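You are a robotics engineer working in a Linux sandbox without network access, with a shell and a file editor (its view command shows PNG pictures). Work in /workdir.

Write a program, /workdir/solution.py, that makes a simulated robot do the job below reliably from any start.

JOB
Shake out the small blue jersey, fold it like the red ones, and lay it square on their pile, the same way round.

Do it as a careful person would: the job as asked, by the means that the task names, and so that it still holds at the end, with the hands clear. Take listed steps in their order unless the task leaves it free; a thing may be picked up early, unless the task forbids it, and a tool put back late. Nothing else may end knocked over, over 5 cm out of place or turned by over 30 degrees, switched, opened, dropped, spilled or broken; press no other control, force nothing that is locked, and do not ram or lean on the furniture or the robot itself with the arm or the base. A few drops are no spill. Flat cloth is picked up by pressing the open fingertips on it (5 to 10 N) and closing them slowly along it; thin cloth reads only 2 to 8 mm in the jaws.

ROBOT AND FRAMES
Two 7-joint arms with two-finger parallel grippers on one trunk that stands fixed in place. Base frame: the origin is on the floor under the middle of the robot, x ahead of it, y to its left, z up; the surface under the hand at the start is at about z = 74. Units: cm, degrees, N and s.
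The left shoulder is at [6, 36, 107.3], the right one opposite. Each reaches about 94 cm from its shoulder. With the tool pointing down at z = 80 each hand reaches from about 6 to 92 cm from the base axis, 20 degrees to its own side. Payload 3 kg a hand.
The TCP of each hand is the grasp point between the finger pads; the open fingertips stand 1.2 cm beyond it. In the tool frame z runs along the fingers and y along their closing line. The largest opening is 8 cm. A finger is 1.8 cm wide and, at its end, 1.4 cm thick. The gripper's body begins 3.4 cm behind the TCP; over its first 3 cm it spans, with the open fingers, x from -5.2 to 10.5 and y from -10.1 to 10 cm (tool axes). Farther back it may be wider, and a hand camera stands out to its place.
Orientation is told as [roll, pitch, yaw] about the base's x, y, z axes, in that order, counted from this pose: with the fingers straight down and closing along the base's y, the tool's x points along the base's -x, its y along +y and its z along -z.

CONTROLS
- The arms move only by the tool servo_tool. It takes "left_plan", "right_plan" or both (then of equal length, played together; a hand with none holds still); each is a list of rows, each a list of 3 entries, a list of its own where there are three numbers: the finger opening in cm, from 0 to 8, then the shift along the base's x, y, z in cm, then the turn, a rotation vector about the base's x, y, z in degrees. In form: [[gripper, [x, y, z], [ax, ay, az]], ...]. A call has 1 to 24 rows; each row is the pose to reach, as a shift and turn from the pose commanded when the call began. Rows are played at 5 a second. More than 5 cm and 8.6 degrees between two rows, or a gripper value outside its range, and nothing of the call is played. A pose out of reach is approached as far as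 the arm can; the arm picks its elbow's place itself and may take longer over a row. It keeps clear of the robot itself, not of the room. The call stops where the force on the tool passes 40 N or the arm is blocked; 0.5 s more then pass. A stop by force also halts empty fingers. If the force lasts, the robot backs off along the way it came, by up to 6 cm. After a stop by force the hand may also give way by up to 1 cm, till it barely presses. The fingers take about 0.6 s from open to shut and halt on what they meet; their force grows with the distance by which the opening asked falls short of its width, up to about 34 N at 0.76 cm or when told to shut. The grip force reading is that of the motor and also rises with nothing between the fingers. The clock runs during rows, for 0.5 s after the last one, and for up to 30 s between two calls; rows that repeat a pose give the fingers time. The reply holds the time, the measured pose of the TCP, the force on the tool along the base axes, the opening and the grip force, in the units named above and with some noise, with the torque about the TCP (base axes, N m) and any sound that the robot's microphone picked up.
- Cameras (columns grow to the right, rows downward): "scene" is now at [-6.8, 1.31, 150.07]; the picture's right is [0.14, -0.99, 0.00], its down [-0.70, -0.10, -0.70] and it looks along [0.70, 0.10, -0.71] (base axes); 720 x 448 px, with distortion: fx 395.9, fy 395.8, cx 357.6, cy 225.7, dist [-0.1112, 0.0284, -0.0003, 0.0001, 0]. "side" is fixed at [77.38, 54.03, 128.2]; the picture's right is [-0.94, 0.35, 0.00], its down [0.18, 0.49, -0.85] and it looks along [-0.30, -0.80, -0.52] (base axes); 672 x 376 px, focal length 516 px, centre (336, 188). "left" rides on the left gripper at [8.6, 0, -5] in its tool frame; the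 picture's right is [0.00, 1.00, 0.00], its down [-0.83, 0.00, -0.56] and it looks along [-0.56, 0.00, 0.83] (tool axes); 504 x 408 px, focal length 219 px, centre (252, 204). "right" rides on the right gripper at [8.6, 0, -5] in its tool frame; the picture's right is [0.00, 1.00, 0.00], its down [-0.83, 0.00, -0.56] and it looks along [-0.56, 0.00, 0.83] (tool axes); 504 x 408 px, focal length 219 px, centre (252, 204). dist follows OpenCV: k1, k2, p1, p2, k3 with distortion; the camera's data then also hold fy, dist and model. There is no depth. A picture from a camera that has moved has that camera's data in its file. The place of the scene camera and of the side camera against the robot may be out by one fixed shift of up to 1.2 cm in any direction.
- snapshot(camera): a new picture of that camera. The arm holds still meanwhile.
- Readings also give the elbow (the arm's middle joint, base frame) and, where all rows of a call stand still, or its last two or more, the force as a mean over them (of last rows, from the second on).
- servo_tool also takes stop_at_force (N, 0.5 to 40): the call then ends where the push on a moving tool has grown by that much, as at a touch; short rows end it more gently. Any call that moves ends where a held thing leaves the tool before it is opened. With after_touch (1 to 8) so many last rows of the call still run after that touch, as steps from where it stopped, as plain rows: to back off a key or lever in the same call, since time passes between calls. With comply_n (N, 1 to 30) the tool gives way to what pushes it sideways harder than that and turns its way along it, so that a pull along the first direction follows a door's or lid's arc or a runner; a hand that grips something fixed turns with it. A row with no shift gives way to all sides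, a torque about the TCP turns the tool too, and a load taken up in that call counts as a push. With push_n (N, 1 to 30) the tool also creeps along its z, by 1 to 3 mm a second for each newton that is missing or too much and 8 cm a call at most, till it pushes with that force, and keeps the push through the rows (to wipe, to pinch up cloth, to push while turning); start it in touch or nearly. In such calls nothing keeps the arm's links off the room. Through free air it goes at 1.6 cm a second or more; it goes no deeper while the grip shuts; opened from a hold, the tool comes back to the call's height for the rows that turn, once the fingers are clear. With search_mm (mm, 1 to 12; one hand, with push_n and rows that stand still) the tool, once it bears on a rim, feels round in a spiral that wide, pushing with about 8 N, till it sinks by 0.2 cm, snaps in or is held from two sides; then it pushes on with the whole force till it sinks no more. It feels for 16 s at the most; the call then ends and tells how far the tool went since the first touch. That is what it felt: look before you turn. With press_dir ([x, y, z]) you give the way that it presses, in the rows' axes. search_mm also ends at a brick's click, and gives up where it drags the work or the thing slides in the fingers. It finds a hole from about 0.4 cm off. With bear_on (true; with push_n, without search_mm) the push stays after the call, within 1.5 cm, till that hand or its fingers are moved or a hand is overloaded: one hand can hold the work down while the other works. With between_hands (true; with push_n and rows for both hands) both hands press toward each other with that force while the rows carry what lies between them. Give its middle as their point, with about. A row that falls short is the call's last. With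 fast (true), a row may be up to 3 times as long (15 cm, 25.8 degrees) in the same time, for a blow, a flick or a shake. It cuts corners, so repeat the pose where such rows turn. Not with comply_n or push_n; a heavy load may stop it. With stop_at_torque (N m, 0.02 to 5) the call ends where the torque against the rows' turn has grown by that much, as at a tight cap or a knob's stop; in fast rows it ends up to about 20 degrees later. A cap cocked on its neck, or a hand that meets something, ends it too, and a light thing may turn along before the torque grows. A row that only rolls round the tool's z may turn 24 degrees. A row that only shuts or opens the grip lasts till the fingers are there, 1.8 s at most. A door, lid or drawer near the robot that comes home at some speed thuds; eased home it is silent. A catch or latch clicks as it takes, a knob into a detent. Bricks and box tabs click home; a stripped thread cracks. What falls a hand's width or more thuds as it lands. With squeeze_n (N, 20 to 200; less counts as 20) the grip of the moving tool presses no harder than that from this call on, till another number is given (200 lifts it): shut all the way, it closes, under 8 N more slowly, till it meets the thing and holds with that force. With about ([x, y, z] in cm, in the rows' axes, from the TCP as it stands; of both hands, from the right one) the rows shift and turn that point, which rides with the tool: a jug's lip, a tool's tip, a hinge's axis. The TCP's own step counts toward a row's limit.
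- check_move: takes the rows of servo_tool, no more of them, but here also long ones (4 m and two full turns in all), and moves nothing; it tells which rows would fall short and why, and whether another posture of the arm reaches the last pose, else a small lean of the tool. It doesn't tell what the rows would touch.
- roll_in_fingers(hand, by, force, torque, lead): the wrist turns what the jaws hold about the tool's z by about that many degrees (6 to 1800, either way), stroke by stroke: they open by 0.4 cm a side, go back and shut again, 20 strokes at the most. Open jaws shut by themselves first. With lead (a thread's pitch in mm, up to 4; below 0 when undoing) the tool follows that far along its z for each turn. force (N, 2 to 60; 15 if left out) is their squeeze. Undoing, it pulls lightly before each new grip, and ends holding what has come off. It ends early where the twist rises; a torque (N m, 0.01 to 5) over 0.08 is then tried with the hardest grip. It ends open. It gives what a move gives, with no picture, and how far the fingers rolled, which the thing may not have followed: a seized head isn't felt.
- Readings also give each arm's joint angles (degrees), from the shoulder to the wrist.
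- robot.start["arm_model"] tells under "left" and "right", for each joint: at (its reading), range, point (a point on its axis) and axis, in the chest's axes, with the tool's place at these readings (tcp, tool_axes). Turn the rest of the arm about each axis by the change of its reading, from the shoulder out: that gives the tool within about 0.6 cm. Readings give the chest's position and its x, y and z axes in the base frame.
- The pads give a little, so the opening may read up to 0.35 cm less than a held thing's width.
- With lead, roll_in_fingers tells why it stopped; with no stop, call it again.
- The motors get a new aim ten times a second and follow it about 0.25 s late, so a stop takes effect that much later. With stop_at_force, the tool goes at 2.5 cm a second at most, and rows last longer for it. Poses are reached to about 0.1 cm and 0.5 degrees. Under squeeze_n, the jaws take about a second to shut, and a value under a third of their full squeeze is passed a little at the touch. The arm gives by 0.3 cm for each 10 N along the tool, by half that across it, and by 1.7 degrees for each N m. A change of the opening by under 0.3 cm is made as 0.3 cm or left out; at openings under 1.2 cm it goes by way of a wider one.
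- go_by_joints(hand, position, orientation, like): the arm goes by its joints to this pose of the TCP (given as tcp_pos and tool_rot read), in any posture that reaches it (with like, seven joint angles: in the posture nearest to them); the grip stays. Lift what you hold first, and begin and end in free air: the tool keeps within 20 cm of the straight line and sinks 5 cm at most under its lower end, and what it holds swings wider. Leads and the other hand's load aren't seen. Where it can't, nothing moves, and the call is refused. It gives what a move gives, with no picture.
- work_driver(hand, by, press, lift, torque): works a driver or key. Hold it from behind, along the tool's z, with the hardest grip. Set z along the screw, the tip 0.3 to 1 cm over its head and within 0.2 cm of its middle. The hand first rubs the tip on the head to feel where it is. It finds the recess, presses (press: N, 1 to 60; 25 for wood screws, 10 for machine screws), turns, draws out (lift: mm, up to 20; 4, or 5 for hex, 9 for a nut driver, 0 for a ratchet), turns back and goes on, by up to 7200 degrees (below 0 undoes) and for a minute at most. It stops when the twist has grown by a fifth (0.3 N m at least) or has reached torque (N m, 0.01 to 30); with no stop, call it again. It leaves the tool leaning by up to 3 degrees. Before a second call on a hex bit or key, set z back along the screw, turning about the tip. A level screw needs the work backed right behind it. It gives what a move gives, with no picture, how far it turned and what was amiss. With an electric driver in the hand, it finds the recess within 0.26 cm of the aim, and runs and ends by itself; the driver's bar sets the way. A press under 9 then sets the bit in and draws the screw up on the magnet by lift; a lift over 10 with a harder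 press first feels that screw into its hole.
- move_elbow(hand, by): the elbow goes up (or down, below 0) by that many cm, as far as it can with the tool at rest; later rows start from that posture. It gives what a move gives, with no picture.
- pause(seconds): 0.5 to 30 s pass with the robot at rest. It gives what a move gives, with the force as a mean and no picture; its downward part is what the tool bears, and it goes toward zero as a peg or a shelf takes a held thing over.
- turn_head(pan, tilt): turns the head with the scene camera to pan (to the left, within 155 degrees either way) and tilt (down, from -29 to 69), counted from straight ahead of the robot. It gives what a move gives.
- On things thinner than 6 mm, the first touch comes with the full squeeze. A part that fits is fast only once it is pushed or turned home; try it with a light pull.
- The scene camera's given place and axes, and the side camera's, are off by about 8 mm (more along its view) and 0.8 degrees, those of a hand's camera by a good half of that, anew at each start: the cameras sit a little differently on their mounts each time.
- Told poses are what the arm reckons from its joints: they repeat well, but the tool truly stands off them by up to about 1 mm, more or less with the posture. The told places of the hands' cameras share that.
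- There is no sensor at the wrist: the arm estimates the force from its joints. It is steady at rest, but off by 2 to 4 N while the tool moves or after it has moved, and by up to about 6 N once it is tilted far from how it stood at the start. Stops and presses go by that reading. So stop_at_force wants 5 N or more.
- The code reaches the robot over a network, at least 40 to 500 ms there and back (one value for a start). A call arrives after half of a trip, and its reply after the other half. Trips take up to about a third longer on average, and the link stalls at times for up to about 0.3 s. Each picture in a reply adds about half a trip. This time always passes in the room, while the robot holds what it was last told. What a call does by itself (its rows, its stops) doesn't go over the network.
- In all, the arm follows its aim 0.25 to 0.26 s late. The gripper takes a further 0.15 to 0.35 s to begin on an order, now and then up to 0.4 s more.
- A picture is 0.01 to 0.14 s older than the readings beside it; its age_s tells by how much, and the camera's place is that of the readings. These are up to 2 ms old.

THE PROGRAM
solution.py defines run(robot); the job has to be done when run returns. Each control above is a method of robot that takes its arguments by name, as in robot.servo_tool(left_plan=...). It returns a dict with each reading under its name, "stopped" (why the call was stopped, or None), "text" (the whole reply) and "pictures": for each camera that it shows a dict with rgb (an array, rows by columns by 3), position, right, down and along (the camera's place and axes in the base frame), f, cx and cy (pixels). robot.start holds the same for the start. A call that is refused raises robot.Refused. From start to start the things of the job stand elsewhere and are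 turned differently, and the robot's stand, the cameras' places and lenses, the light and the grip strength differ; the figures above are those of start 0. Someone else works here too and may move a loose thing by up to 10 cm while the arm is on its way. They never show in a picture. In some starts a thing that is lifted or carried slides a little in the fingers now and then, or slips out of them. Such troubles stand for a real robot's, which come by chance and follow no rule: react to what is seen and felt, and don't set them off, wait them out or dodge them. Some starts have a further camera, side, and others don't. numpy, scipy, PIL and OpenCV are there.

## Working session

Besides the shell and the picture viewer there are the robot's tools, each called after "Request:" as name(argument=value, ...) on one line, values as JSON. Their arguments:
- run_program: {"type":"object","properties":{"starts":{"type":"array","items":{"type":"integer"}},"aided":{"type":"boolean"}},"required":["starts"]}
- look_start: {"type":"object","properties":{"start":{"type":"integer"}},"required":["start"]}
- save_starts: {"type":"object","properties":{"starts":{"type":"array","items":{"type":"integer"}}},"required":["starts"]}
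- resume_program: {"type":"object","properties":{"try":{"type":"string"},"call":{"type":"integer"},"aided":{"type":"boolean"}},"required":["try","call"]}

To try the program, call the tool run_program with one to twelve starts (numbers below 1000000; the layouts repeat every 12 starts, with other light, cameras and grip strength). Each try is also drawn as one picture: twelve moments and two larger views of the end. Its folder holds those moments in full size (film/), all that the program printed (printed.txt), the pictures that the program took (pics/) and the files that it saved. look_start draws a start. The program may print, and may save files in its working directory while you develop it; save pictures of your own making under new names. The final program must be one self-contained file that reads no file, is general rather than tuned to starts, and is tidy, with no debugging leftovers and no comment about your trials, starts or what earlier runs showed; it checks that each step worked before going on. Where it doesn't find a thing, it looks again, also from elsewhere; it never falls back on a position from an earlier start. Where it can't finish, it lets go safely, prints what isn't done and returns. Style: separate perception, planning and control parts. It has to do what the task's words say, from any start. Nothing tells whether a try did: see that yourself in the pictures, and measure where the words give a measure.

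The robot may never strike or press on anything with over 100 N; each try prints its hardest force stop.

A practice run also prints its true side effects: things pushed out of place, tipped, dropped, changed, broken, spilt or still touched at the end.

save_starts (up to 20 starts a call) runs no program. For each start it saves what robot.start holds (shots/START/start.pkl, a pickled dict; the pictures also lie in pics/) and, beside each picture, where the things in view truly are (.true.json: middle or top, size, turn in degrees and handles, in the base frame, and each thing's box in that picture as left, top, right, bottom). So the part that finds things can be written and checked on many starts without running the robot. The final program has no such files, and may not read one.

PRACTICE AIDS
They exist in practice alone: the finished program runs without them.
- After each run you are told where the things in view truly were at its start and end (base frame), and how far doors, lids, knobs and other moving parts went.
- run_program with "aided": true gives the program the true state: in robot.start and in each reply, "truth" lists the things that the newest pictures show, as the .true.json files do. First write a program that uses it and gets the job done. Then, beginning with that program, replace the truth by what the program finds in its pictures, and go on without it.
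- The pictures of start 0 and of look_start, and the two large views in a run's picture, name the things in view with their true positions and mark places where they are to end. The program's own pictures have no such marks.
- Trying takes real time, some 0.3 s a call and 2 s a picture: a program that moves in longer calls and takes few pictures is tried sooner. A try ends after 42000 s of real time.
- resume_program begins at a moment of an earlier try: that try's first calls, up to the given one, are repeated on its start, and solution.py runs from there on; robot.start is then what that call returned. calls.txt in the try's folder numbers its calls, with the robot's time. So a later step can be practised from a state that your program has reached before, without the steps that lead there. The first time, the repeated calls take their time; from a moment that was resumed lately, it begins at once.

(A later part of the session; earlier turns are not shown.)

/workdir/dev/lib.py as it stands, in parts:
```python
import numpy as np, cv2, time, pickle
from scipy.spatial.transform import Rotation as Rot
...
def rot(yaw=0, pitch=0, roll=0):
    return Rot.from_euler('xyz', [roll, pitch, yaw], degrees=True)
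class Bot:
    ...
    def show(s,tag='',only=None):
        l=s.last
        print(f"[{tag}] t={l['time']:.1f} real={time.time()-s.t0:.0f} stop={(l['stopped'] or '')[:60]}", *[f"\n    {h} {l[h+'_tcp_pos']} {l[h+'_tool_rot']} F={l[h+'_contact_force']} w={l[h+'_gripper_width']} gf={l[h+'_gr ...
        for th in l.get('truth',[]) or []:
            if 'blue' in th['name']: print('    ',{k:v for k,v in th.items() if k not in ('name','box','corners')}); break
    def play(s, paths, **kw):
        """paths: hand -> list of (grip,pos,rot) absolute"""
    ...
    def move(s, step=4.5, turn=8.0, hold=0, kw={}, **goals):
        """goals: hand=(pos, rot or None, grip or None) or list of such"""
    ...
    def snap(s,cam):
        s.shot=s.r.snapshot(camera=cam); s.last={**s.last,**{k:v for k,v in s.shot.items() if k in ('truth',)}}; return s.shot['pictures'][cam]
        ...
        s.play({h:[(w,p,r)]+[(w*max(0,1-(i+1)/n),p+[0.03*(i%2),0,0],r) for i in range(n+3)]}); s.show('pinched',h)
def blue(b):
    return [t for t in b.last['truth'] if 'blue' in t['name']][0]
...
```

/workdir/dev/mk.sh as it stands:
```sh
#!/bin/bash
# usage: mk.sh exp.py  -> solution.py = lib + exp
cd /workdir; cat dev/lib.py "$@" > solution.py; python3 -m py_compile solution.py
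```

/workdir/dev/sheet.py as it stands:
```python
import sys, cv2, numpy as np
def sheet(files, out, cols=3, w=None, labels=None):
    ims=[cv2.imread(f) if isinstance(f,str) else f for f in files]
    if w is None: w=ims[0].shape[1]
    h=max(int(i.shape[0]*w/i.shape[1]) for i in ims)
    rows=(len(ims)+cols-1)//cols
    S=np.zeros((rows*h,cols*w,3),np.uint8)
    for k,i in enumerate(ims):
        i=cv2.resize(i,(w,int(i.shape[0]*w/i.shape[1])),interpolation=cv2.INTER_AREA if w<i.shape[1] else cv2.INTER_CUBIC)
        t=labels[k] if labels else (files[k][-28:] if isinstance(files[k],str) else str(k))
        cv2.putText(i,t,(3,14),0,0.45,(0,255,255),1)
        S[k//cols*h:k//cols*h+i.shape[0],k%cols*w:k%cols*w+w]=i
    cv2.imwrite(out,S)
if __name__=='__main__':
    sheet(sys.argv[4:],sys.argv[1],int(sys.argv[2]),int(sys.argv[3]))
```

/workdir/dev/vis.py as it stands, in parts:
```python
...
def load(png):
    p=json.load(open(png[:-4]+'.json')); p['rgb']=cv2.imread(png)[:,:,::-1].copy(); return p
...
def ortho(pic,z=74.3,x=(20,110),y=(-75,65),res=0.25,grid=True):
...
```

Request:
run_program(starts=[0,1,2,3,4,6,7,9], aided=true)

```text
start 0: the program ran to its end; ended at 48 s after 23 calls; force stops 0; side effects: none; picture: runs/006_start0/film.png
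truly, at the start (base frame, cm): small blue jersey middle [69.5, 1.0, 76.2], its own corners (two of the hem, then the upper outer ends) [[63.6, -0.8, 74.2], [62.0, 4.6, 74.2], [71.2, 4.2, 75.4], [76.9, 1.1, 75.7]], the middle of its top edge [68.2, 13.1, 74.2], 20% lying open; folded red jersey middle [67.5, -40.6, 77.8], turned -89.0 degrees; folded red jersey middle [67.0, -41.0, 75.3], turned -91.0 degrees
truly, at the end (base frame, cm): small blue jersey middle [47.6, 15.9, 74.7], its own corners (two of the hem, then the upper outer ends) [[39.9, -17.8, 75.4], [43.0, 43.2, 74.2], [51.7, 31.0, 74.9], [50.7, 1.2, 75.6]], the middle of its top edge [56.2, 16.0, 74.6], 59% lying open
: [[55.0, 21.1, 74.8], [54.0, 42.7, 126.2], [58.1, 46.8, 115.1], [64.0, 41.3, 85.5]], 'lies_open': 0.15, 'neck': [58.6, 46.1, 99.7]}
[touch] t=25.6 real=1040 stop=stopped in row 5 (right hand): the force on the tool changed 
    right [55.07, 23.59, 75.47] [0.0, 0.0, 90.1] F=[0.9, 0.1, 1.3] w=3.48 gf=0.1
     {'centre': [57.7, 40.4, 100.4], 'top_z': 128.7, 'own_corners': [[55.2, 21.2, 74.9], [54.1, 42.6, 126.1], [57.1, 46.9, 115.3], [63.7, 43.5, 85.4]], 'lies_open': 0.15, 'neck': [58.3, 47.3, 99.8]}
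[pinched] t=27.9 real=1142 stop= 
    right [55.12, 23.6, 75.47] [-0.1, -0.1, 90.1] F=[1.3, 0.2, 3.2] w=0.29 gf=34.6
     {'centre': [57.5, 40.3, 100.4], 'top_z': 128.7, 'own_corners': [[55.1, 21.6, 75.2], [54.0, 42.6, 126.1], [57.1, 46.9, 115.2], [63.6, 43.3, 85.4]], 'lies_open': 0.15, 'neck': [58.3, 47.3, 99.8]}
[stretched] t=32.8 real=1310 stop= 
    left [54.93, 40.94, 121.88] [0.1, 0.0, -89.9] F=[1.5, -1.4, -0.9] w=0.7 gf=34.6 
    right [54.96, -25.02, 121.96] [0.1, 0.0, 90.1] F=[-1.1, 2.4, -1.4] w=0.29 gf=33.8
     {'centre': [55.0, 13.1, 113.4], 'top_z': 122.7, 'own_corners': [[54.9, -27.1, 121.8], [54.3, 42.2, 119.9], [56.5, 29.3, 111.7], [57.0, -1.5, 107.7]], 'lies_open': 0.2, 'neck': [57.4, 15.1, 105.4]}
34 [1.7, -3.3, -1.5] [-1.0, 3.5, -0.9]
35 [1.9, -5.7, -1.1] [-0.3, 5.6, -1.0]
[taut] t=36.2 real=1437 stop= 
    left [54.96, 42.87, 121.9] [0.1, -0.1, -90.0] F=[1.9, -5.7, -1.1] w=0.7 gf=34.8 
    right [54.95, -26.89, 121.97] [0.0, -0.1, 90.2] F=[-0.3, 5.6, -1.0] w=0.29 gf=34.7
     {'centre': [55.1, 13.2, 115.3], 'top_z': 122.7, 'own_corners': [[54.9, -28.9, 121.7], [54.3, 44.1, 119.9], [56.7, 29.4, 113.6], [57.3, -1.5, 111.3]], 'lies_open': 0.2, 'neck': [57.4, 14.9, 108.7]}
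[dragged] t=41.9 real=1603 stop= 
    left [42.83, 41.95, 77.35] [0.1, 0.0, -89.9] F=[0.6, -2.8, -1.4] w=0.7 gf=34.5 
    right [42.96, -26.01, 77.5] [0.0, -0.1, 90.1] F=[0.9, 2.3, -1.2] w=0.29 gf=34.4
     {'centre': [47.9, 13.2, 75.0], 'top_z': 78.2, 'own_corners': [[42.9, -28.0, 77.3], [42.3, 43.3, 75.2], [50.6, 29.7, 74.9], [52.7, -1.8, 74.6]], 'lies_open': 0.58, 'neck': [55.7, 14.7, 74.8]}
[end] t=47.3 real=1677 stop= 
    left [49.92, 44.96, 104.9] [0.2, 0.0, -29.9] F=[0.5, -2.4, -1.4] w=4.0 gf=0.0 
    right [60.8, 6.01, 113.38] [0.7, 18.9, 5.3] F=[0.7, -1.1, -1.0] w=8.0 gf=0.0
     {'centre': [47.6, 15.9, 74.7], 'top_z': 77.3, 'own_corners': [[39.9, -17.8, 75.4], [43.0, 43.2, 74.2], [51.7, 31.0, 74.9], [50.7, 1.2, 75.6]], 'lies_open': 0.59, 'neck': [56.2, 16.0, 74.6]}

start 1: the program ran to its end; ended at 28 s after 10 calls; force stops 0; side effects: js jersey is still touched; picture: runs/006_start1/film.png
truly, at the start (base frame, cm): small blue jersey middle [63.2, 9.1, 76.2], its own corners (two of the hem, then the upper outer ends) [[57.1, 10.0, 74.2], [58.0, 15.6, 74.2], [66.1, 11.2, 75.4], [69.9, 5.9, 75.7]], the middle of its top edge [67.2, 20.6, 74.2], 20% lying open; folded red jersey middle [62.5, -35.6, 77.8], turned -89.0 degrees; folded red jersey middle [62.0, -36.0, 75.3], turned -91.0 degrees
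truly, at the end (base frame, cm): small blue jersey middle [56.3, 45.5, 99.4], its own corners (two of the hem, then the upper outer ends) [[55.8, 28.5, 74.8], [53.6, 48.2, 125.9], [55.8, 42.6, 113.9], [58.9, 44.2, 84.1]], the middle of its top edge [51.5, 41.3, 98.8], 14% lying open
variant 1 pinch 1
[touch] t=6.4 real=137 stop=stopped in row 8 (left hand): the force on the tool changed  
    left [59.13, 15.63, 75.93] [-0.1, -0.2, 0.0] F=[0.1, -1.3, 1.8] w=3.49 gf=0.6
     {'centre': [63.1, 9.1, 76.0], 'top_z': 80.3, 'own_corners': [[57.1, 10.0, 74.2], [57.9, 15.6, 74.1], [66.1, 11.2, 75.4], [69.9, 5.9, 75.7]], 'lies_open': 0.2, 'neck': [67.2, 20.5, 74.2]}
[pinched] t=14.5 real=575 stop= 
    left [59.02, 15.58, 75.83] [0.2, 0.1, -0.1] F=[1.5, -1.3, 4.6] w=0.86 gf=8.8
     {'centre': [63.1, 9.3, 76.0], 'top_z': 80.3, 'own_corners': [[57.2, 10.3, 74.2], [57.7, 15.7, 74.1], [66.0, 11.4, 75.4], [69.8, 6.0, 75.8]], 'lies_open': 0.2, 'neck': [67.2, 20.5, 74.2]}
[up] t=22.5 real=934 stop= 
    left [54.89, 48.0, 127.84] [0.3, 0.3, -0.1] F=[-0.5, 0.1, -0.4] w=0.82 gf=7.8 
    right [45.12, -29.94, 100.02] [0.0, 0.0, 0.0] F=[0.9, 0.1, -0.7] w=8.0 gf=0.1
     {'centre': [56.0, 45.7, 99.4], 'top_z': 128.8, 'own_corners': [[55.8, 28.5, 74.8], [53.6, 48.2, 125.9], [56.3, 42.7, 113.9], [58.6, 44.8, 84.1]], 'lies_open': 0.14, 'neck': [52.1, 40.7, 98.9]}
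[SHORT] t=28.0 real=1144 stop= 
    left [54.87, 48.02, 127.84] [0.3, 0.3, 0.0] F=[0.1, 0.0, -1.4] w=0.82 gf=7.8 
    right [55.7, 27.63, 87.04] [0.1, -0.1, 89.8] F=[-0.4, 2.2, 0.5] w=3.53 gf=0.1
     {'centre': [56.3, 45.5, 99.4], 'top_z': 128.8, 'own_corners': [[55.8, 28.5, 74.8], [53.6, 48.2, 125.9], [55.8, 42.5, 113.9], [58.9, 44.2, 84.1]], 'lies_open': 0.14, 'neck': [51.5, 41.3, 98.8]}

start 2: the program ran to its end; ended at 43 s after 20 calls; force stops 0; side effects: none; picture: runs/006_start2/film.png
truly, at the start (base frame, cm): small blue jersey middle [64.5, -6.6, 76.2], its own corners (two of the hem, then the upper outer ends) [[58.3, -6.2, 74.2], [58.6, -0.7, 74.2], [67.2, -4.2, 75.4], [71.5, -9.1, 75.7]], the middle of its top edge [67.4, 5.2, 74.2], 20% lying open; folded red jersey middle [67.5, -50.6, 77.8], turned -89.0 degrees; folded red jersey middle [67.0, -51.0, 75.3], turned -91.0 degrees
truly, at the end (base frame, cm): small blue jersey middle [51.1, 1.6, 74.8], its own corners (two of the hem, then the upper outer ends) [[46.9, -29.0, 74.2], [44.7, 28.2, 74.3], [53.4, 17.4, 75.5], [55.2, -14.1, 75.1]], the middle of its top edge [59.9, 2.3, 75.2], 57% lying open
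.0
     {'centre': [58.1, -7.1, 103.3], 'top_z': 132.3, 'own_corners': [[59.5, -4.2, 74.3], [54.7, -5.8, 129.6], [62.6, -3.7, 118.7], [63.6, -7.4, 88.5]], 'lies_open': 0.1, 'neck': [62.1, -3.1, 102.9]}
[touch] t=22.1 real=926 stop=stopped in row 4 (right hand): the force on the tool changed 
    right [57.18, -5.06, 75.73] [-0.2, -0.1, 89.9] F=[-1.1, -0.5, 2.1] w=3.5 gf=0.3
     {'centre': [56.0, -3.5, 103.0], 'top_z': 132.3, 'own_corners': [[60.1, -1.9, 74.4], [54.8, -5.8, 129.6], [57.8, -10.9, 117.4], [62.5, -1.1, 88.2]], 'lies_open': 0.1, 'neck': [58.2, -9.6, 101.4]}
[pinched] t=27.4 real=1204 stop= 
    right [57.28, -5.09, 75.7] [0.2, -0.3, 90.1] F=[-0.3, 0.0, 3.3] w=0.55 gf=18.5
     {'centre': [56.2, -3.5, 103.0], 'top_z': 132.3, 'own_corners': [[59.7, -2.7, 74.2], [54.8, -5.8, 129.6], [57.7, -11.0, 117.4], [62.8, -1.3, 88.2]], 'lies_open': 0.1, 'neck': [58.3, -9.7, 101.4]}
[stretched] t=31.4 real=1363 stop= 
    left [55.0, 30.89, 121.95] [0.2, 0.0, -89.8] F=[-2.3, -4.1, -0.8] w=0.7 gf=14.9 
    right [55.01, -35.03, 122.06] [0.3, -0.1, 90.1] F=[-1.4, 4.5, -1.3] w=0.55 gf=19.1
     {'centre': [55.1, 1.5, 115.5], 'top_z': 122.9, 'own_corners': [[57.5, -32.7, 119.0], [54.9, 31.9, 119.8], [56.2, 17.8, 114.1], [56.6, -14.4, 114.2]], 'lies_open': 0.19, 'neck': [57.7, 2.1, 110.3]}
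[taut] t=31.4 real=1394 stop= 
    left [55.0, 30.89, 121.95] [0.2, 0.0, -89.8] F=[-2.3, -4.1, -0.8] w=0.7 gf=14.9 
    right [55.01, -35.03, 122.06] [0.3, -0.1, 90.1] F=[-1.4, 4.5, -1.3] w=0.55 gf=19.1
     {'centre': [55.1, 1.5, 115.6], 'top_z': 122.9, 'own_corners': [[57.5, -32.7, 119.0], [54.9, 31.9, 119.8], [56.3, 17.7, 114.2], [57.1, -14.4, 114.3]], 'lies_open': 0.21, 'neck': [58.3, 2.1, 110.5]}
[dragged] t=37.1 real=1548 stop= 
    left [43.03, 26.96, 77.48] [0.1, 0.1, -90.0] F=[-2.2, -1.3, -1.5] w=0.7 gf=15.4 
    right [43.0, -31.03, 77.4] [0.2, -0.2, 90.1] F=[-0.4, 1.2, -0.7] w=0.55 gf=18.7
     {'centre': [51.0, 1.6, 74.9], 'top_z': 78.5, 'own_corners': [[45.6, -28.8, 74.4], [42.9, 28.0, 75.3], [53.2, 17.4, 75.5], [55.1, -14.1, 75.1]], 'lies_open': 0.55, 'neck': [59.7, 2.3, 75.7]}
[end] t=42.6 real=1635 stop= 
    left [50.05, 44.91, 104.96] [0.1, -0.3, -30.0] F=[-2.8, -0.9, 0.0] w=4.0 gf=0.0 
    right [61.99, -2.13, 114.98] [0.2, 20.1, 0.1] F=[-1.2, 0.8, -0.1] w=8.0 gf=0.1
     {'centre': [51.1, 1.6, 74.8], 'top_z': 78.6, 'own_corners': [[46.9, -29.0, 74.2], [44.7, 28.2, 74.3], [53.4, 17.4, 75.5], [55.2, -14.1, 75.1]], 'lies_open': 0.57, 'neck': [59.9, 2.3, 75.2]}

start 3: the program ran to its end; ended at 28 s after 10 calls; force stops 0; side effects: js jersey is still touched; picture: runs/006_start3/film.png
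truly, at the start (base frame, cm): small blue jersey middle [68.1, -4.0, 76.2], its own corners (two of the hem, then the upper outer ends) [[62.0, -4.6, 74.2], [61.6, 1.0, 74.2], [70.5, -1.3, 75.4], [75.4, -5.5, 75.7]], the middle of its top edge [69.4, 8.1, 74.2], 20% lying open; hall light switch middle [55.0, -59.6, 110.9], turned to 50.0 degrees (shut 0.0, open 50.0); folded red jersey middle [67.5, -40.6, 77.8], turned -89.0 degrees; folded red jersey middle [67.0, -41.0, 75.3], turned -91.0 degrees
truly, at the end (base frame, cm): small blue jersey middle [56.7, 41.5, 99.7], its own corners (two of the hem, then the upper outer ends) [[57.5, 26.4, 74.5], [54.0, 43.0, 126.0], [58.5, 37.7, 114.3], [61.1, 43.8, 84.5]], the middle of its top edge [56.4, 36.5, 98.8], 12% lying open
truly, parts that move: hall light switch turns from 0 (shut) to 50 (open) degrees: 50 at the start, 50 to 50 on the way, 50 at the end
variant 3 pinch 0
[touch] t=7.4 real=115 stop=stopped in row 7 (left hand): the force on the tool changed  
    left [62.62, 1.02, 76.02] [0.0, 0.1, -0.1] F=[1.9, -0.2, 0.0] w=3.47 gf=0.1
     {'centre': [68.1, -4.1, 76.1], 'top_z': 80.3, 'own_corners': [[62.0, -4.6, 74.2], [61.5, 1.0, 74.1], [70.5, -1.3, 75.4], [75.4, -5.5, 75.7]], 'lies_open': 0.2, 'neck': [69.4, 8.0, 74.2]}
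[pinched] t=14.0 real=398 stop= 
    left [62.66, 0.97, 75.94] [-0.2, -0.1, -0.1] F=[1.6, 2.6, 0.7] w=0.78 gf=11.8
     {'centre': [68.1, -3.9, 76.1], 'top_z': 80.3, 'own_corners': [[62.0, -4.3, 74.2], [61.7, 1.0, 74.1], [70.5, -1.2, 75.4], [75.4, -5.5, 75.7]], 'lies_open': 0.19, 'neck': [69.4, 8.0, 74.2]}
[up] t=21.3 real=749 stop= 
    left [54.93, 43.03, 127.98] [0.1, 0.0, 0.3] F=[1.7, 1.4, -2.0] w=0.74 gf=11.9 
    right [44.98, -29.95, 100.01] [0.0, 0.0, 0.0] F=[-0.9, -0.5, 0.2] w=8.0 gf=0.0
     {'centre': [56.6, 40.7, 99.8], 'top_z': 128.8, 'own_corners': [[57.5, 26.4, 74.5], [54.0, 43.0, 126.0], [57.1, 37.2, 114.5], [60.3, 40.2, 84.5]], 'lies_open': 0.11, 'neck': [54.1, 35.5, 99.1]}
[SHORT] t=27.5 real=999 stop= 
    left [54.98, 43.0, 127.95] [0.1, 0.0, 0.3] F=[0.5, 1.1, -2.0] w=0.74 gf=12.0 
    right [57.22, 26.41, 86.71] [-0.1, -0.1, 89.9] F=[0.8, -0.9, -0.6] w=3.47 gf=0.1
     {'centre': [56.7, 41.5, 99.7], 'top_z': 128.8, 'own_corners': [[57.5, 26.4, 74.5], [54.0, 43.0, 126.0], [58.5, 37.7, 114.3], [61.1, 43.8, 84.5]], 'lies_open': 0.12, 'neck': [56.3, 36.5, 98.8]}

start 4: the program ran to its end; ended at 54 s after 22 calls; force stops 0; side effects: none; picture: runs/006_start4/film.png
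truly, at the start (base frame, cm): small blue jersey middle [72.6, -5.1, 76.2], its own corners (two of the hem, then the upper outer ends) [[66.5, -6.1, 74.2], [65.6, -0.6, 74.2], [74.7, -2.1, 75.4], [80.0, -5.9, 75.7]], the middle of its top edge [72.9, 7.1, 74.2], 20% lying open; folded red jersey middle [72.5, -40.6, 77.8], turned -89.0 degrees; folded red jersey middle [72.0, -41.0, 75.3], turned -91.0 degrees
truly, at the end (base frame, cm): small blue jersey middle [76.4, 15.2, 74.7], its own corners (two of the hem, then the upper outer ends) [[81.9, -21.1, 75.5], [82.4, 42.7, 74.2], [75.2, 30.0, 74.7], [73.2, 1.3, 74.1]], the middle of its top edge [69.8, 16.7, 74.2], 59% lying open; folded red jersey middle [72.5, -40.6, 77.8], turned -89.0 degrees
truly, parts that move: hall light switch turns from 0 (shut) to 50 (open) degrees: 50 at the start, 50 to 50 on the way, 50 at the end
0.3], 'top_z': 128.7, 'own_corners': [[54.5, 19.4, 74.9], [54.2, 43.0, 126.1], [60.2, 46.5, 115.1], [62.2, 42.2, 85.1]], 'lies_open': 0.16, 'neck': [59.5, 46.8, 99.5]}
[touch] t=30.3 real=1208 stop=stopped in row 5 (right hand): the force on the tool changed 
    right [54.59, 21.83, 75.46] [-0.3, -0.1, 89.9] F=[0.8, 2.3, 3.7] w=3.55 gf=0.3
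     {'centre': [57.0, 39.9, 100.3], 'top_z': 128.7, 'own_corners': [[54.5, 19.5, 74.9], [54.2, 43.0, 126.1], [60.4, 46.3, 115.1], [62.7, 41.2, 85.2]], 'lies_open': 0.16, 'neck': [59.7, 46.1, 99.4]}
[pinched] t=34.2 real=1314 stop= 
    right [54.61, 21.88, 75.46] [0.2, -0.2, 89.9] F=[1.1, 1.3, 5.9] w=0.32 gf=40.1
     {'centre': [56.8, 39.8, 100.4], 'top_z': 128.7, 'own_corners': [[54.6, 19.7, 75.5], [54.2, 43.0, 126.1], [60.4, 46.3, 115.1], [62.5, 40.9, 85.1]], 'lies_open': 0.15, 'neck': [59.8, 46.0, 99.4]}
[stretched] t=38.4 real=1627 stop= 
    left [55.01, 41.04, 121.97] [0.1, -0.1, -89.5] F=[0.1, -1.5, -0.8] w=0.74 gf=18.7 
    right [54.94, -24.96, 121.91] [0.2, 0.2, 90.0] F=[0.3, 2.4, 0.9] w=0.32 gf=39.6
     {'centre': [55.0, 13.1, 113.8], 'top_z': 122.7, 'own_corners': [[54.9, -27.1, 122.0], [54.9, 42.0, 119.8], [56.2, 29.3, 112.0], [56.7, -1.5, 108.2]], 'lies_open': 0.2, 'neck': [57.2, 15.2, 105.8]}
34 [0.6, -2.7, -0.3] [-0.4, 5.8, 0.2]
[taut] t=40.0 real=1685 stop= 
    left [55.01, 42.02, 121.91] [0.1, -0.1, -89.5] F=[0.6, -2.7, -0.3] w=0.74 gf=18.5 
    right [54.93, -25.89, 121.9] [0.2, 0.2, 90.1] F=[-0.4, 5.8, 0.2] w=0.32 gf=40.1
     {'centre': [55.0, 13.2, 114.7], 'top_z': 122.7, 'own_corners': [[54.9, -28.1, 122.0], [54.9, 43.0, 119.7], [56.2, 29.4, 112.9], [56.9, -1.5, 110.1]], 'lies_open': 0.2, 'neck': [57.2, 15.1, 107.4]}
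[dragged] t=45.2 real=1816 stop= 
    left [81.97, 41.04, 77.48] [0.0, -0.1, -89.5] F=[-0.7, -2.6, -1.3] w=0.74 gf=18.8 
    right [81.94, -24.94, 77.44] [0.2, 0.2, 90.0] F=[-0.5, 1.1, 1.7] w=0.32 gf=39.8
     {'centre': [76.1, 13.1, 75.0], 'top_z': 78.3, 'own_corners': [[82.0, -27.1, 77.5], [81.8, 42.0, 75.3], [75.6, 28.8, 74.7], [72.1, -1.0, 74.1]], 'lies_open': 0.58, 'neck': [70.0, 15.1, 74.2]}
[end] t=53.8 real=1964 stop= 
    left [60.61, 44.72, 98.39] [0.0, 0.1, -49.9] F=[1.6, 1.1, 0.2] w=4.03 gf=0.0 
    right [73.05, -5.72, 103.52] [4.4, 12.0, 38.2] F=[0.9, 0.8, 1.4] w=7.99 gf=0.0
     {'centre': [76.4, 15.2, 74.7], 'top_z': 77.7, 'own_corners': [[81.9, -21.1, 75.5], [82.4, 42.7, 74.2], [75.2, 30.0, 74.7], [73.2, 1.3, 74.1]], 'lies_open': 0.59, 'neck': [69.8, 16.7, 74.2]}

start 6: the program ran to its end; ended at 27 s after 10 calls; force stops 0; side effects: js jersey is still touched; picture: runs/006_start6/film.png
truly, at the start (base frame, cm): small blue jersey middle [71.1, 1.9, 76.2], its own corners (two of the hem, then the upper outer ends) [[65.3, 3.9, 74.2], [67.2, 9.2, 74.2], [74.4, 3.5, 75.4], [77.1, -2.5, 75.7]], the middle of its top edge [77.2, 12.4, 74.2], 20% lying open; folded red jersey middle [67.5, -35.6, 77.8], turned -89.0 degrees; folded red jersey middle [67.0, -36.0, 75.3], turned -91.0 degrees; hall light switch middle [55.0, -54.6, 110.9], turned to 50.0 degrees (shut 0.0, open 50.0)
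truly, at the end (base frame, cm): small blue jersey middle [56.3, 45.5, 99.4], its own corners (two of the hem, then the upper outer ends) [[59.4, 29.0, 74.7], [53.8, 48.0, 125.7], [61.0, 49.5, 114.1], [61.1, 45.5, 84.1]], the middle of its top edge [60.1, 51.1, 98.5], 15% lying open
truly, parts that move: hall light switch turns from 0 (shut) to 50 (open) degrees: 50 at the start, 50 to 50 on the way, 50 at the end
variant 5 pinch 2
[touch] t=5.4 real=114 stop=stopped in row 7 (left hand): the force on the tool changed  
    left [68.21, 9.13, 76.06] [0.0, -0.2, 0.0] F=[0.7, 2.1, 2.2] w=3.54 gf=0.0
     {'centre': [71.0, 1.9, 76.0], 'top_z': 80.2, 'own_corners': [[65.3, 4.0, 74.2], [67.1, 9.2, 74.2], [74.4, 3.5, 75.3], [77.1, -2.4, 75.8]], 'lies_open': 0.2, 'neck': [76.8, 12.4, 74.2]}
[pinched] t=15.0 real=509 stop= 
    left [68.23, 9.14, 76.01] [0.1, 0.0, 0.1] F=[0.8, -0.5, 3.7] w=0.64 gf=28.2
     {'centre': [70.9, 2.6, 76.0], 'top_z': 80.2, 'own_corners': [[65.3, 4.5, 74.2], [67.0, 8.9, 74.1], [74.4, 4.3, 75.3], [76.9, -2.0, 75.8]], 'lies_open': 0.19, 'neck': [76.7, 12.7, 74.2]}
[up] t=21.5 real=783 stop= 
    left [54.97, 48.09, 127.98] [0.2, 0.2, 0.1] F=[0.5, 1.3, -0.2] w=0.62 gf=28.2 
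    right [44.96, -29.95, 100.03] [0.0, 0.0, 0.0] F=[-0.4, 0.0, 0.3] w=8.0 gf=0.0
     {'centre': [56.1, 46.1, 99.4], 'top_z': 128.7, 'own_corners': [[59.4, 29.0, 74.7], [53.8, 48.0, 125.8], [60.7, 49.6, 114.0], [60.5, 46.8, 84.0]], 'lies_open': 0.15, 'neck': [59.5, 52.2, 98.7]}
[SHORT] t=26.7 real=983 stop= 
    left [54.97, 48.09, 127.97] [0.2, 0.2, 0.1] F=[1.0, 0.7, -1.1] w=0.62 gf=27.9 
    right [59.18, 24.78, 88.02] [-0.1, -0.2, 89.5] F=[-1.6, -1.1, 0.5] w=3.52 gf=0.1
     {'centre': [56.3, 45.5, 99.4], 'top_z': 128.7, 'own_corners': [[59.4, 29.0, 74.7], [53.8, 48.0, 125.7], [61.0, 49.5, 114.1], [61.1, 45.5, 84.1]], 'lies_open': 0.15, 'neck': [60.1, 51.1, 98.5]}

start 7: the program ran to its end; ended at 23 s after 10 calls; force stops 0; side effects: js jersey is still touched; picture: runs/006_start7/film.png
truly, at the start (base frame, cm): small blue jersey middle [69.5, 3.6, 76.2], its own corners (two of the hem, then the upper outer ends) [[63.7, 5.8, 74.2], [65.7, 11.1, 74.2], [72.8, 5.1, 75.4], [75.4, -0.9, 75.7]], the middle of its top edge [75.9, 14.0, 74.2], 20% lying open; hall light switch middle [55.0, -59.6, 110.9], turned to 50.0 degrees (shut 0.0, open 50.0); folded red jersey middle [67.5, -40.6, 77.8], turned -89.0 degrees; folded red jersey middle [67.0, -41.0, 75.3], turned -91.0 degrees
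truly, at the end (base frame, cm): small blue jersey middle [56.5, 40.8, 99.1], its own corners (two of the hem, then the upper outer ends) [[59.9, 26.1, 74.8], [53.8, 45.3, 124.7], [61.4, 44.8, 113.9], [60.7, 39.9, 83.7]], the middle of its top edge [60.5, 45.8, 98.1], 14% lying open
truly, parts that move: hall light switch turns from 0 (shut) to 50 (open) degrees: 50 at the start, 50 to 50 on the way, 50 at the end
variant 6 pinch 0
[touch] t=5.8 real=123 stop=stopped in row 7 (left hand): the force on the tool changed  
    left [66.82, 11.1, 76.13] [0.0, -0.2, 0.0] F=[1.2, 0.3, 0.9] w=3.46 gf=0.1
     {'centre': [69.4, 3.7, 76.0], 'top_z': 80.2, 'own_corners': [[63.7, 5.9, 74.2], [65.7, 11.1, 74.2], [72.8, 5.2, 75.3], [75.3, -0.8, 75.8]], 'lies_open': 0.2, 'neck': [75.5, 14.0, 74.2]}
[pinched] t=9.3 real=309 stop= 
    left [66.8, 11.05, 76.08] [0.0, 0.0, -0.1] F=[0.4, -1.0, 5.7] w=0.49 gf=43.3
     {'centre': [69.3, 4.2, 75.9], 'top_z': 80.2, 'own_corners': [[63.8, 6.2, 74.2], [65.7, 11.8, 74.2], [72.8, 5.8, 75.3], [75.2, -0.6, 75.8]], 'lies_open': 0.19, 'neck': [75.4, 14.2, 74.2]}
[up] t=17.2 real=604 stop= 
    left [54.89, 42.92, 127.91] [0.2, 0.2, -0.1] F=[-0.3, 0.0, -0.4] w=0.48 gf=42.3 
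    right [45.07, -29.92, 100.02] [-0.1, 0.0, 0.1] F=[0.2, -1.0, 0.5] w=8.0 gf=0.1
     {'centre': [56.6, 40.4, 99.1], 'top_z': 128.3, 'own_corners': [[59.9, 26.1, 74.8], [53.8, 45.3, 124.7], [61.7, 44.0, 114.0], [61.2, 39.4, 83.9]], 'lies_open': 0.14, 'neck': [60.9, 45.2, 98.2]}
[SHORT] t=22.6 real=791 stop= 
    left [54.93, 42.88, 127.86] [0.1, 0.2, -0.1] F=[0.6, 0.5, -2.9] w=0.48 gf=43.0 
    right [59.67, 24.31, 87.32] [-0.1, 0.0, 89.9] F=[-0.1, -0.5, 0.3] w=3.53 gf=0.0
     {'centre': [56.5, 40.8, 99.1], 'top_z': 128.2, 'own_corners': [[59.9, 26.1, 74.8], [53.8, 45.3, 124.7], [61.4, 44.7, 113.9], [60.7, 39.9, 83.7]], 'lies_open': 0.14, 'neck': [60.5, 45.8, 98.2]}

start 9: the program ran to its end; ended at 25 s after 10 calls; force stops 0; side effects: js jersey is still touched; picture: runs/006_start9/film.png
truly, at the start (base frame, cm): small blue jersey middle [66.6, 2.5, 76.2], its own corners (two of the hem, then the upper outer ends) [[60.9, 4.8, 74.2], [63.0, 9.9, 74.2], [70.0, 3.9, 75.4], [72.5, -2.2, 75.7]], the middle of its top edge [73.2, 12.7, 74.2], 20% lying open; folded red jersey middle [62.5, -35.6, 77.8], turned -89.0 degrees; folded red jersey middle [62.0, -36.0, 75.3], turned -91.0 degrees
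truly, at the end (base frame, cm): small blue jersey middle [55.9, 45.5, 99.1], its own corners (two of the hem, then the upper outer ends) [[54.3, 27.4, 74.6], [53.8, 48.2, 126.4], [59.0, 42.7, 113.8], [57.8, 46.0, 83.6]], the middle of its top edge [55.5, 39.2, 98.5], 14% lying open
variant 7 pinch 1
[touch] t=5.1 real=115 stop=stopped in row 7 (left hand): the force on the tool changed  
    left [64.05, 9.83, 76.12] [-0.1, 0.1, 0.1] F=[1.4, 0.8, 2.4] w=3.47 gf=0.2
     {'centre': [66.6, 2.5, 76.0], 'top_z': 80.2, 'own_corners': [[60.9, 4.8, 74.2], [63.0, 9.9, 74.2], [70.0, 4.0, 75.3], [72.4, -2.1, 75.8]], 'lies_open': 0.19, 'neck': [72.9, 12.7, 74.2]}
[pinched] t=13.1 real=490 stop= 
    left [64.05, 9.79, 76.04] [-0.2, -0.4, -0.1] F=[0.4, -0.9, 4.6] w=0.78 gf=12.3
     {'centre': [66.5, 3.1, 76.0], 'top_z': 80.2, 'own_corners': [[61.0, 5.2, 74.2], [63.0, 9.9, 74.5], [70.0, 4.6, 75.3], [72.2, -1.8, 75.8]], 'lies_open': 0.19, 'neck': [72.8, 13.0, 74.2]}
[up] t=19.7 real=805 stop= 
    left [54.87, 48.09, 127.83] [-0.1, -0.2, -0.1] F=[0.9, 1.0, -0.3] w=0.76 gf=11.2 
    right [44.95, -29.95, 99.94] [0.0, 0.0, 0.0] F=[-0.4, 1.7, -0.3] w=7.99 gf=0.0
     {'centre': [56.2, 45.7, 99.1], 'top_z': 128.5, 'own_corners': [[54.3, 27.4, 74.6], [53.8, 48.1, 126.4], [60.2, 43.6, 113.9], [57.9, 46.8, 83.7]], 'lies_open': 0.15, 'neck': [58.1, 39.8, 98.5]}
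[SHORT] t=24.6 real=1014 stop= 
    left [54.9, 48.07, 127.8] [-0.1, -0.2, -0.1] F=[0.3, 0.7, -0.9] w=0.76 gf=11.7 
    right [54.26, 28.71, 86.21] [0.2, -0.1, 89.9] F=[-0.2, 2.1, 0.4] w=3.53 gf=0.0
     {'centre': [56.0, 45.5, 99.1], 'top_z': 128.5, 'own_corners': [[54.3, 27.4, 74.6], [53.8, 48.2, 126.4], [59.0, 42.6, 113.8], [57.8, 46.0, 83.6]], 'lies_open': 0.15, 'neck': [55.7, 39.2, 98.5]}
```

```bash
cd /workdir; ls -d --full-time runs/006*/ runs/006*/solution.py | cut -c41-50,66-
```

```text
 22:26:28. runs/006_start0/
 21:58:11. runs/006_start0/solution.py
 22:18:46. runs/006_start1/
 21:58:13. runs/006_start1/solution.py
 22:25:47. runs/006_start2/
 21:58:13. runs/006_start2/solution.py
 22:17:05. runs/006_start3/
 21:58:12. runs/006_start3/solution.py
 22:31:22. runs/006_start4/
 21:58:12. runs/006_start4/solution.py
 22:17:15. runs/006_start6/
 21:58:54. runs/006_start6/solution.py
 22:13:07. runs/006_start7/
 21:58:10. runs/006_start7/solution.py
 22:17:46. runs/006_start9/
 21:58:47. runs/006_start9/solution.py
```

```bash
cd /workdir
python3 dev/sheet.py view/a.png 4 500 $(for s in 0 2 4; do ls runs/006_start$s/pics/*.png | grep -v 000_ | tail -5 | sed 3d; done)
```

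```text
(no output)
```

View /workdir/view/a.png

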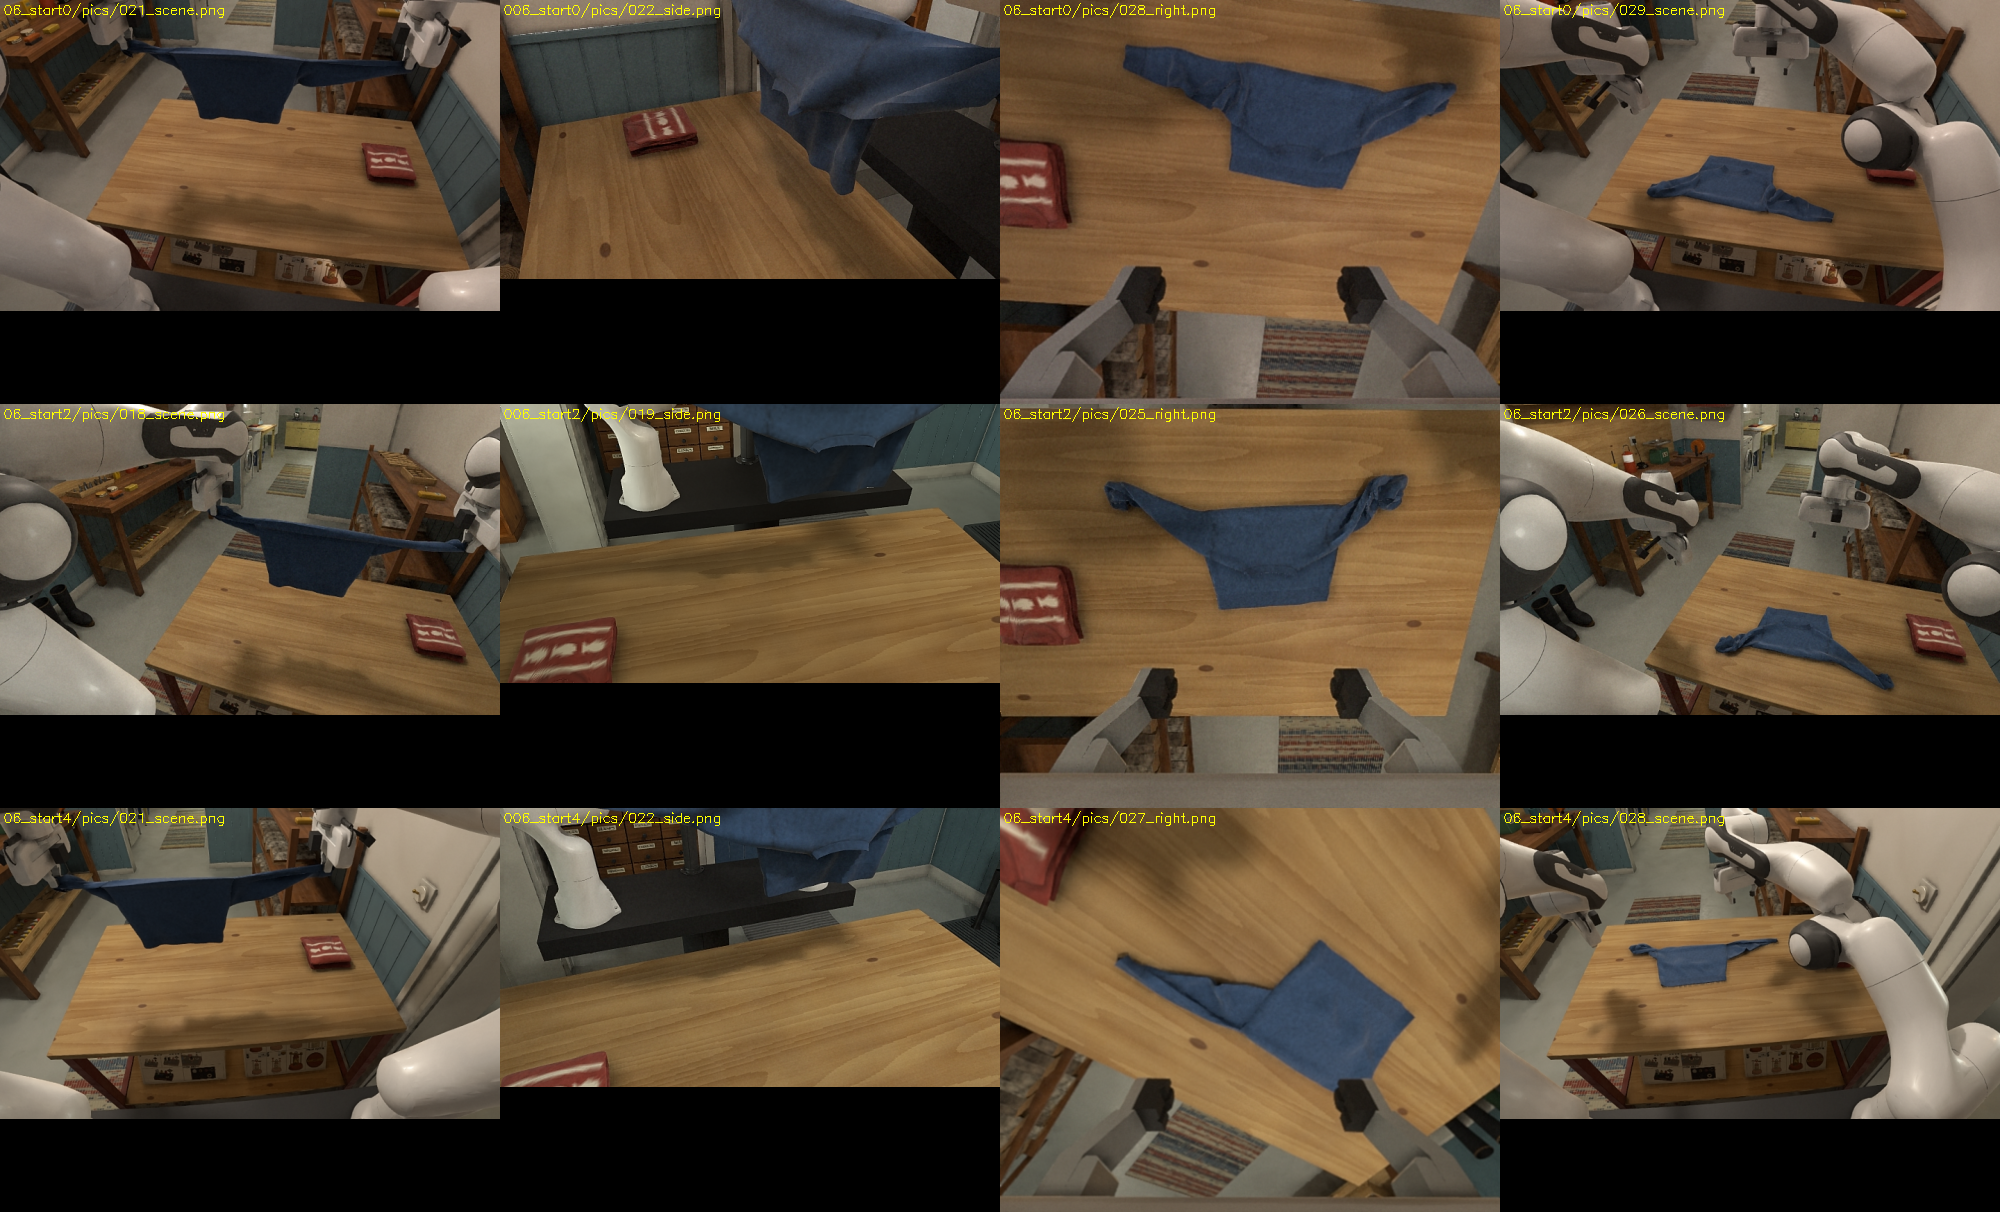

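```bash
cd /workdir/dev; python3 - <<'E'
from vis import *; from sheet import sheet
def br(im): return cv2.convertScaleAbs(im,alpha=1.7,beta=-20)
sheet([br(ortho(load('../runs/006_start0/pics/028_right.png'),74.4,x=(32,70),y=(-25,50),res=0.07)),br(ortho(load('../runs/006_start2/pics/025_right.png'),74.4,x=(35,73),y=(-38,37),res=0.07)),br(ortho(load('../runs/006_start4/pics/027_right.png'),74.4,x=(52,90),y=(-25,50),res=0.07))],'../view/a.png',1,labels=list('024'))
E
```

```text
(no output)
```

View /workdir/view/a.png

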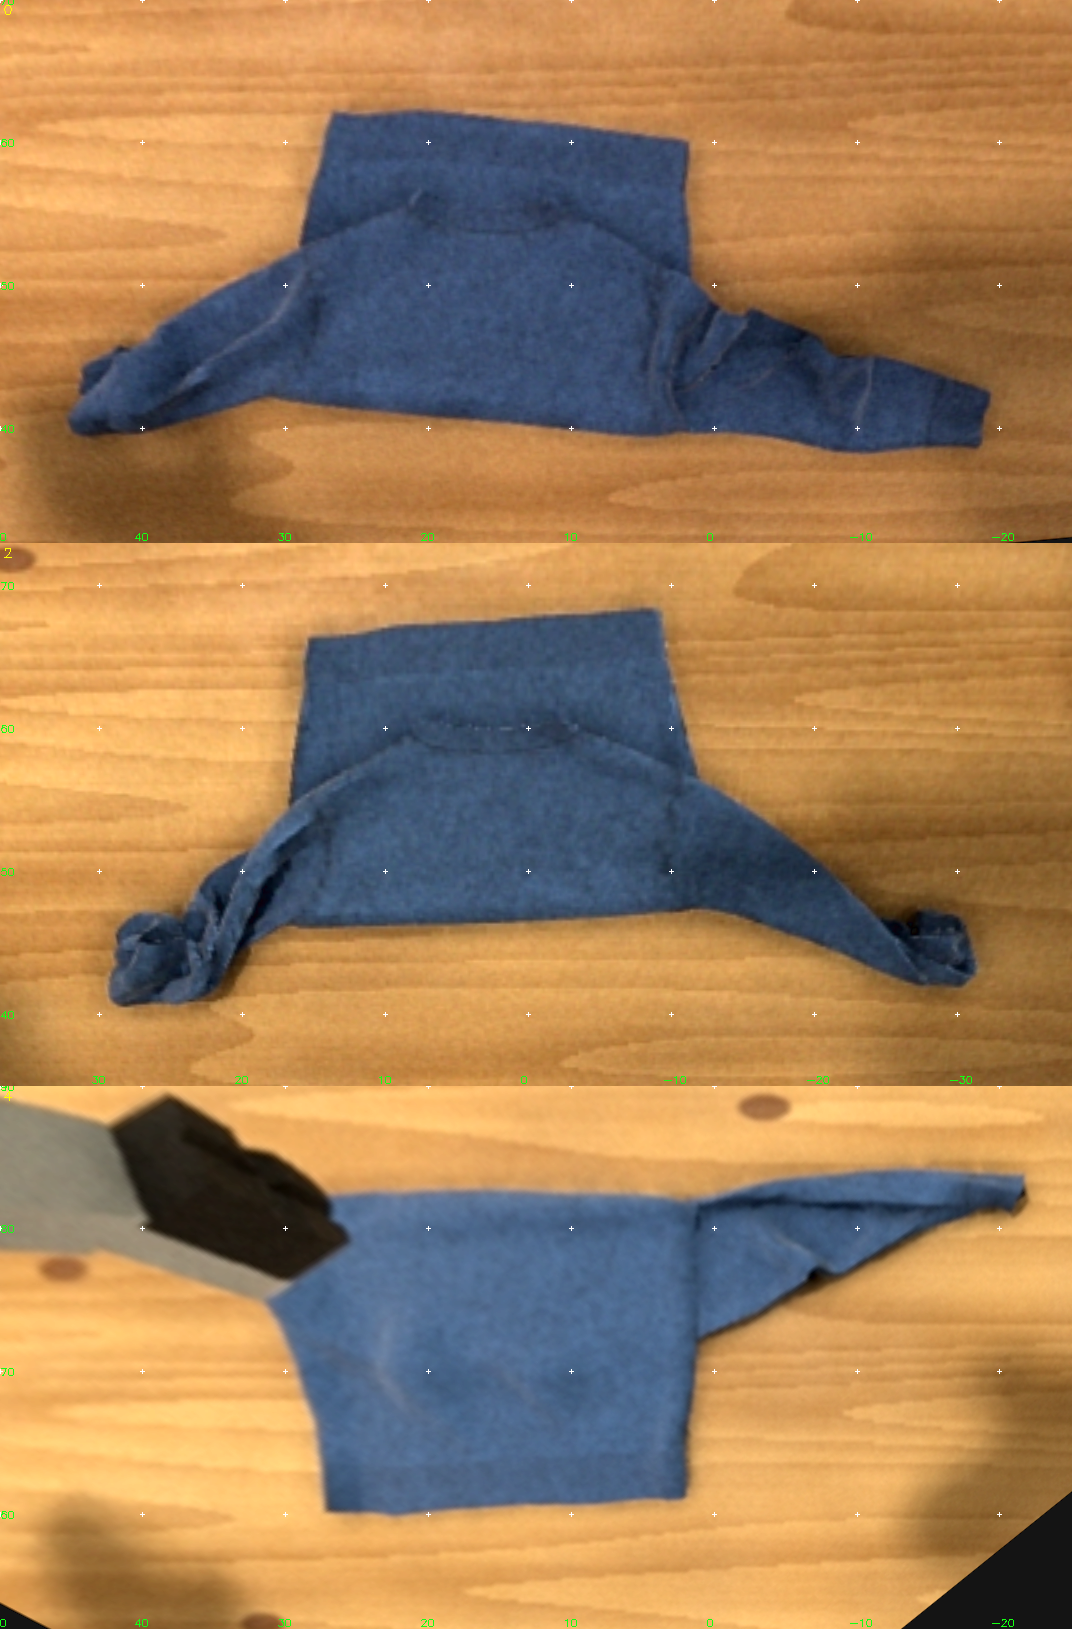

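```bash
cd /workdir
python3 - <<'E'
s=open('dev/lib.py').read()
s=s.replace("import numpy as np, cv2, time, pickle","import numpy as np, cv2, time, pickle, builtins\nLOG=open('log.txt','a',buffering=1)\ndef print(*a): builtins.print(*a,file=LOG)")
i=s.index('def blue')
s=s[:i]+'''    def pinch2(s,w=3.0,z0=76.6,press=0.2,**g):
        """g: hand=(xy,rot)"""
        s.move(**{h:[([*xy,max(z0+3,min(s.pos[h][2],82))],r,w),([*xy,z0],r,w)] for h,(xy,r) in g.items()})
        for h,(xy,r) in g.items():
            if np.linalg.norm(s.pos[h][:2]-xy)>1: s.show('SHORT'); raise SystemExit
            s.move(**{h:([*xy,74.5],r,w)},step=0.5,kw=dict(stop_at_force=5))
        s.show('touch')
        s.play({h:[(w,s.pos[h]-[0,0,press],r),(0,s.pos[h]-[0,0,press],r)] for h,(xy,r) in g.items()}); s.show('pinched')
def tilt(v,yaw=0):
    """tool pointing leaned toward horizontal vector v by |v| degrees"""
    return Rot.from_rotvec([v[1],-v[0],0],degrees=True)*rot(yaw)
'''+s[i:]
open('dev/lib.py','w').write(s)
E
cat > dev/e5.py <<'E'
def run(robot):
    b=Bot(robot); L=rot(-90); R=rot(90); cy=14.5
    b.move(left=([62,26,90],L),right=([63,3,90],R))
    b.pinch2(left=((62.3,25.5),L),right=((63.2,3.7),R))
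    def both(pts,s=10.9,**kw): b.move(left=[([x,cy+s,z],tilt((t,0),-90)) for x,z,t in pts],right=[([x,cy-s,z],tilt((t,0),90)) for x,z,t in pts],**kw)
    both([(63,78,0),(77,96,20),(77,112,35)],hold=1); b.snap('scene'); b.snap('side'); b.show('lifted')
    both([(76,108,30),(46,79,0),(42,76,0),(41.5,75.5,0)]); b.show('laid')
    b.move(left=(None,None,3),right=(None,None,3)); b.show('open')
    def look(tag):
        b.move(left=[(b.pos['left']+[0,0,5],),([50,45,100],rot(-30),4)],right=[(b.pos['right']+[0,0,5],),([55,cy-3,110],rot(0,12),8)]); b.snap('right'); b.show(tag)
    look('flat')
    t=blue(b); C=np.array(t['own_corners'])[:,:2]; n=np.array(t['neck'][:2]); cy=n[1]; x0=n[0]+1
    cl,cr=(C[1],C[0]) if C[1,1]>C[0,1] else (C[0],C[1])
    def into(c,sg): d=np.array([x0-9,cy+sg*14])-c; return c+2.5*d/np.linalg.norm(d), np.degrees(np.arctan2(d[1],d[0]))
    (pl,al),(pr,ar)=into(cl,1),into(cr,-1); print(pl,al,pr,ar)
    b.move(left=([*pl,90],rot(al)),right=([*pr,90],rot(ar))); b.snap('left'); b.snap('right')
    b.pinch2(w=4,z0=77.5,left=(pl,rot(al)),right=(pr,rot(ar)))
    P=lambda u,v,h:np.array([x0-u,cy+v,75.4+h])
    b.move(left=[([*pl,79],),(P(21.7,32.7,2),rot(-58))],right=[([*pr,79],),(P(21.7,-32.7,2),rot(58))]); b.snap('scene'); b.snap('left'); b.snap('right'); b.show('spread')
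    for h,sg in (('left',1),('right',-1)):
        b.move(**{h:[(P(21.7,sg*9.2,21),rot(-90*sg)),(P(21.7,-sg*12.5,4),rot(-90*sg))]},step=3.5); b.snap('scene'); b.snap(h); b.show('over')
        b.move(**{h:[(P(26,-sg*5,8),),(P(29,sg*2.5,1.5),),(None,None,4)]},step=3.5); b.show('down')
        if h=='left': b.move(left=[(P(29,2.5,8),),([50,42,100],rot(-30))]); b.snap('scene')
    look('sleeves'); b.snap('scene')
    b.move(right=([50,cy,92],rot(0,10))); b.snap('right')
E
dev/mk.sh dev/e5.py
```

```text
(no output)
```

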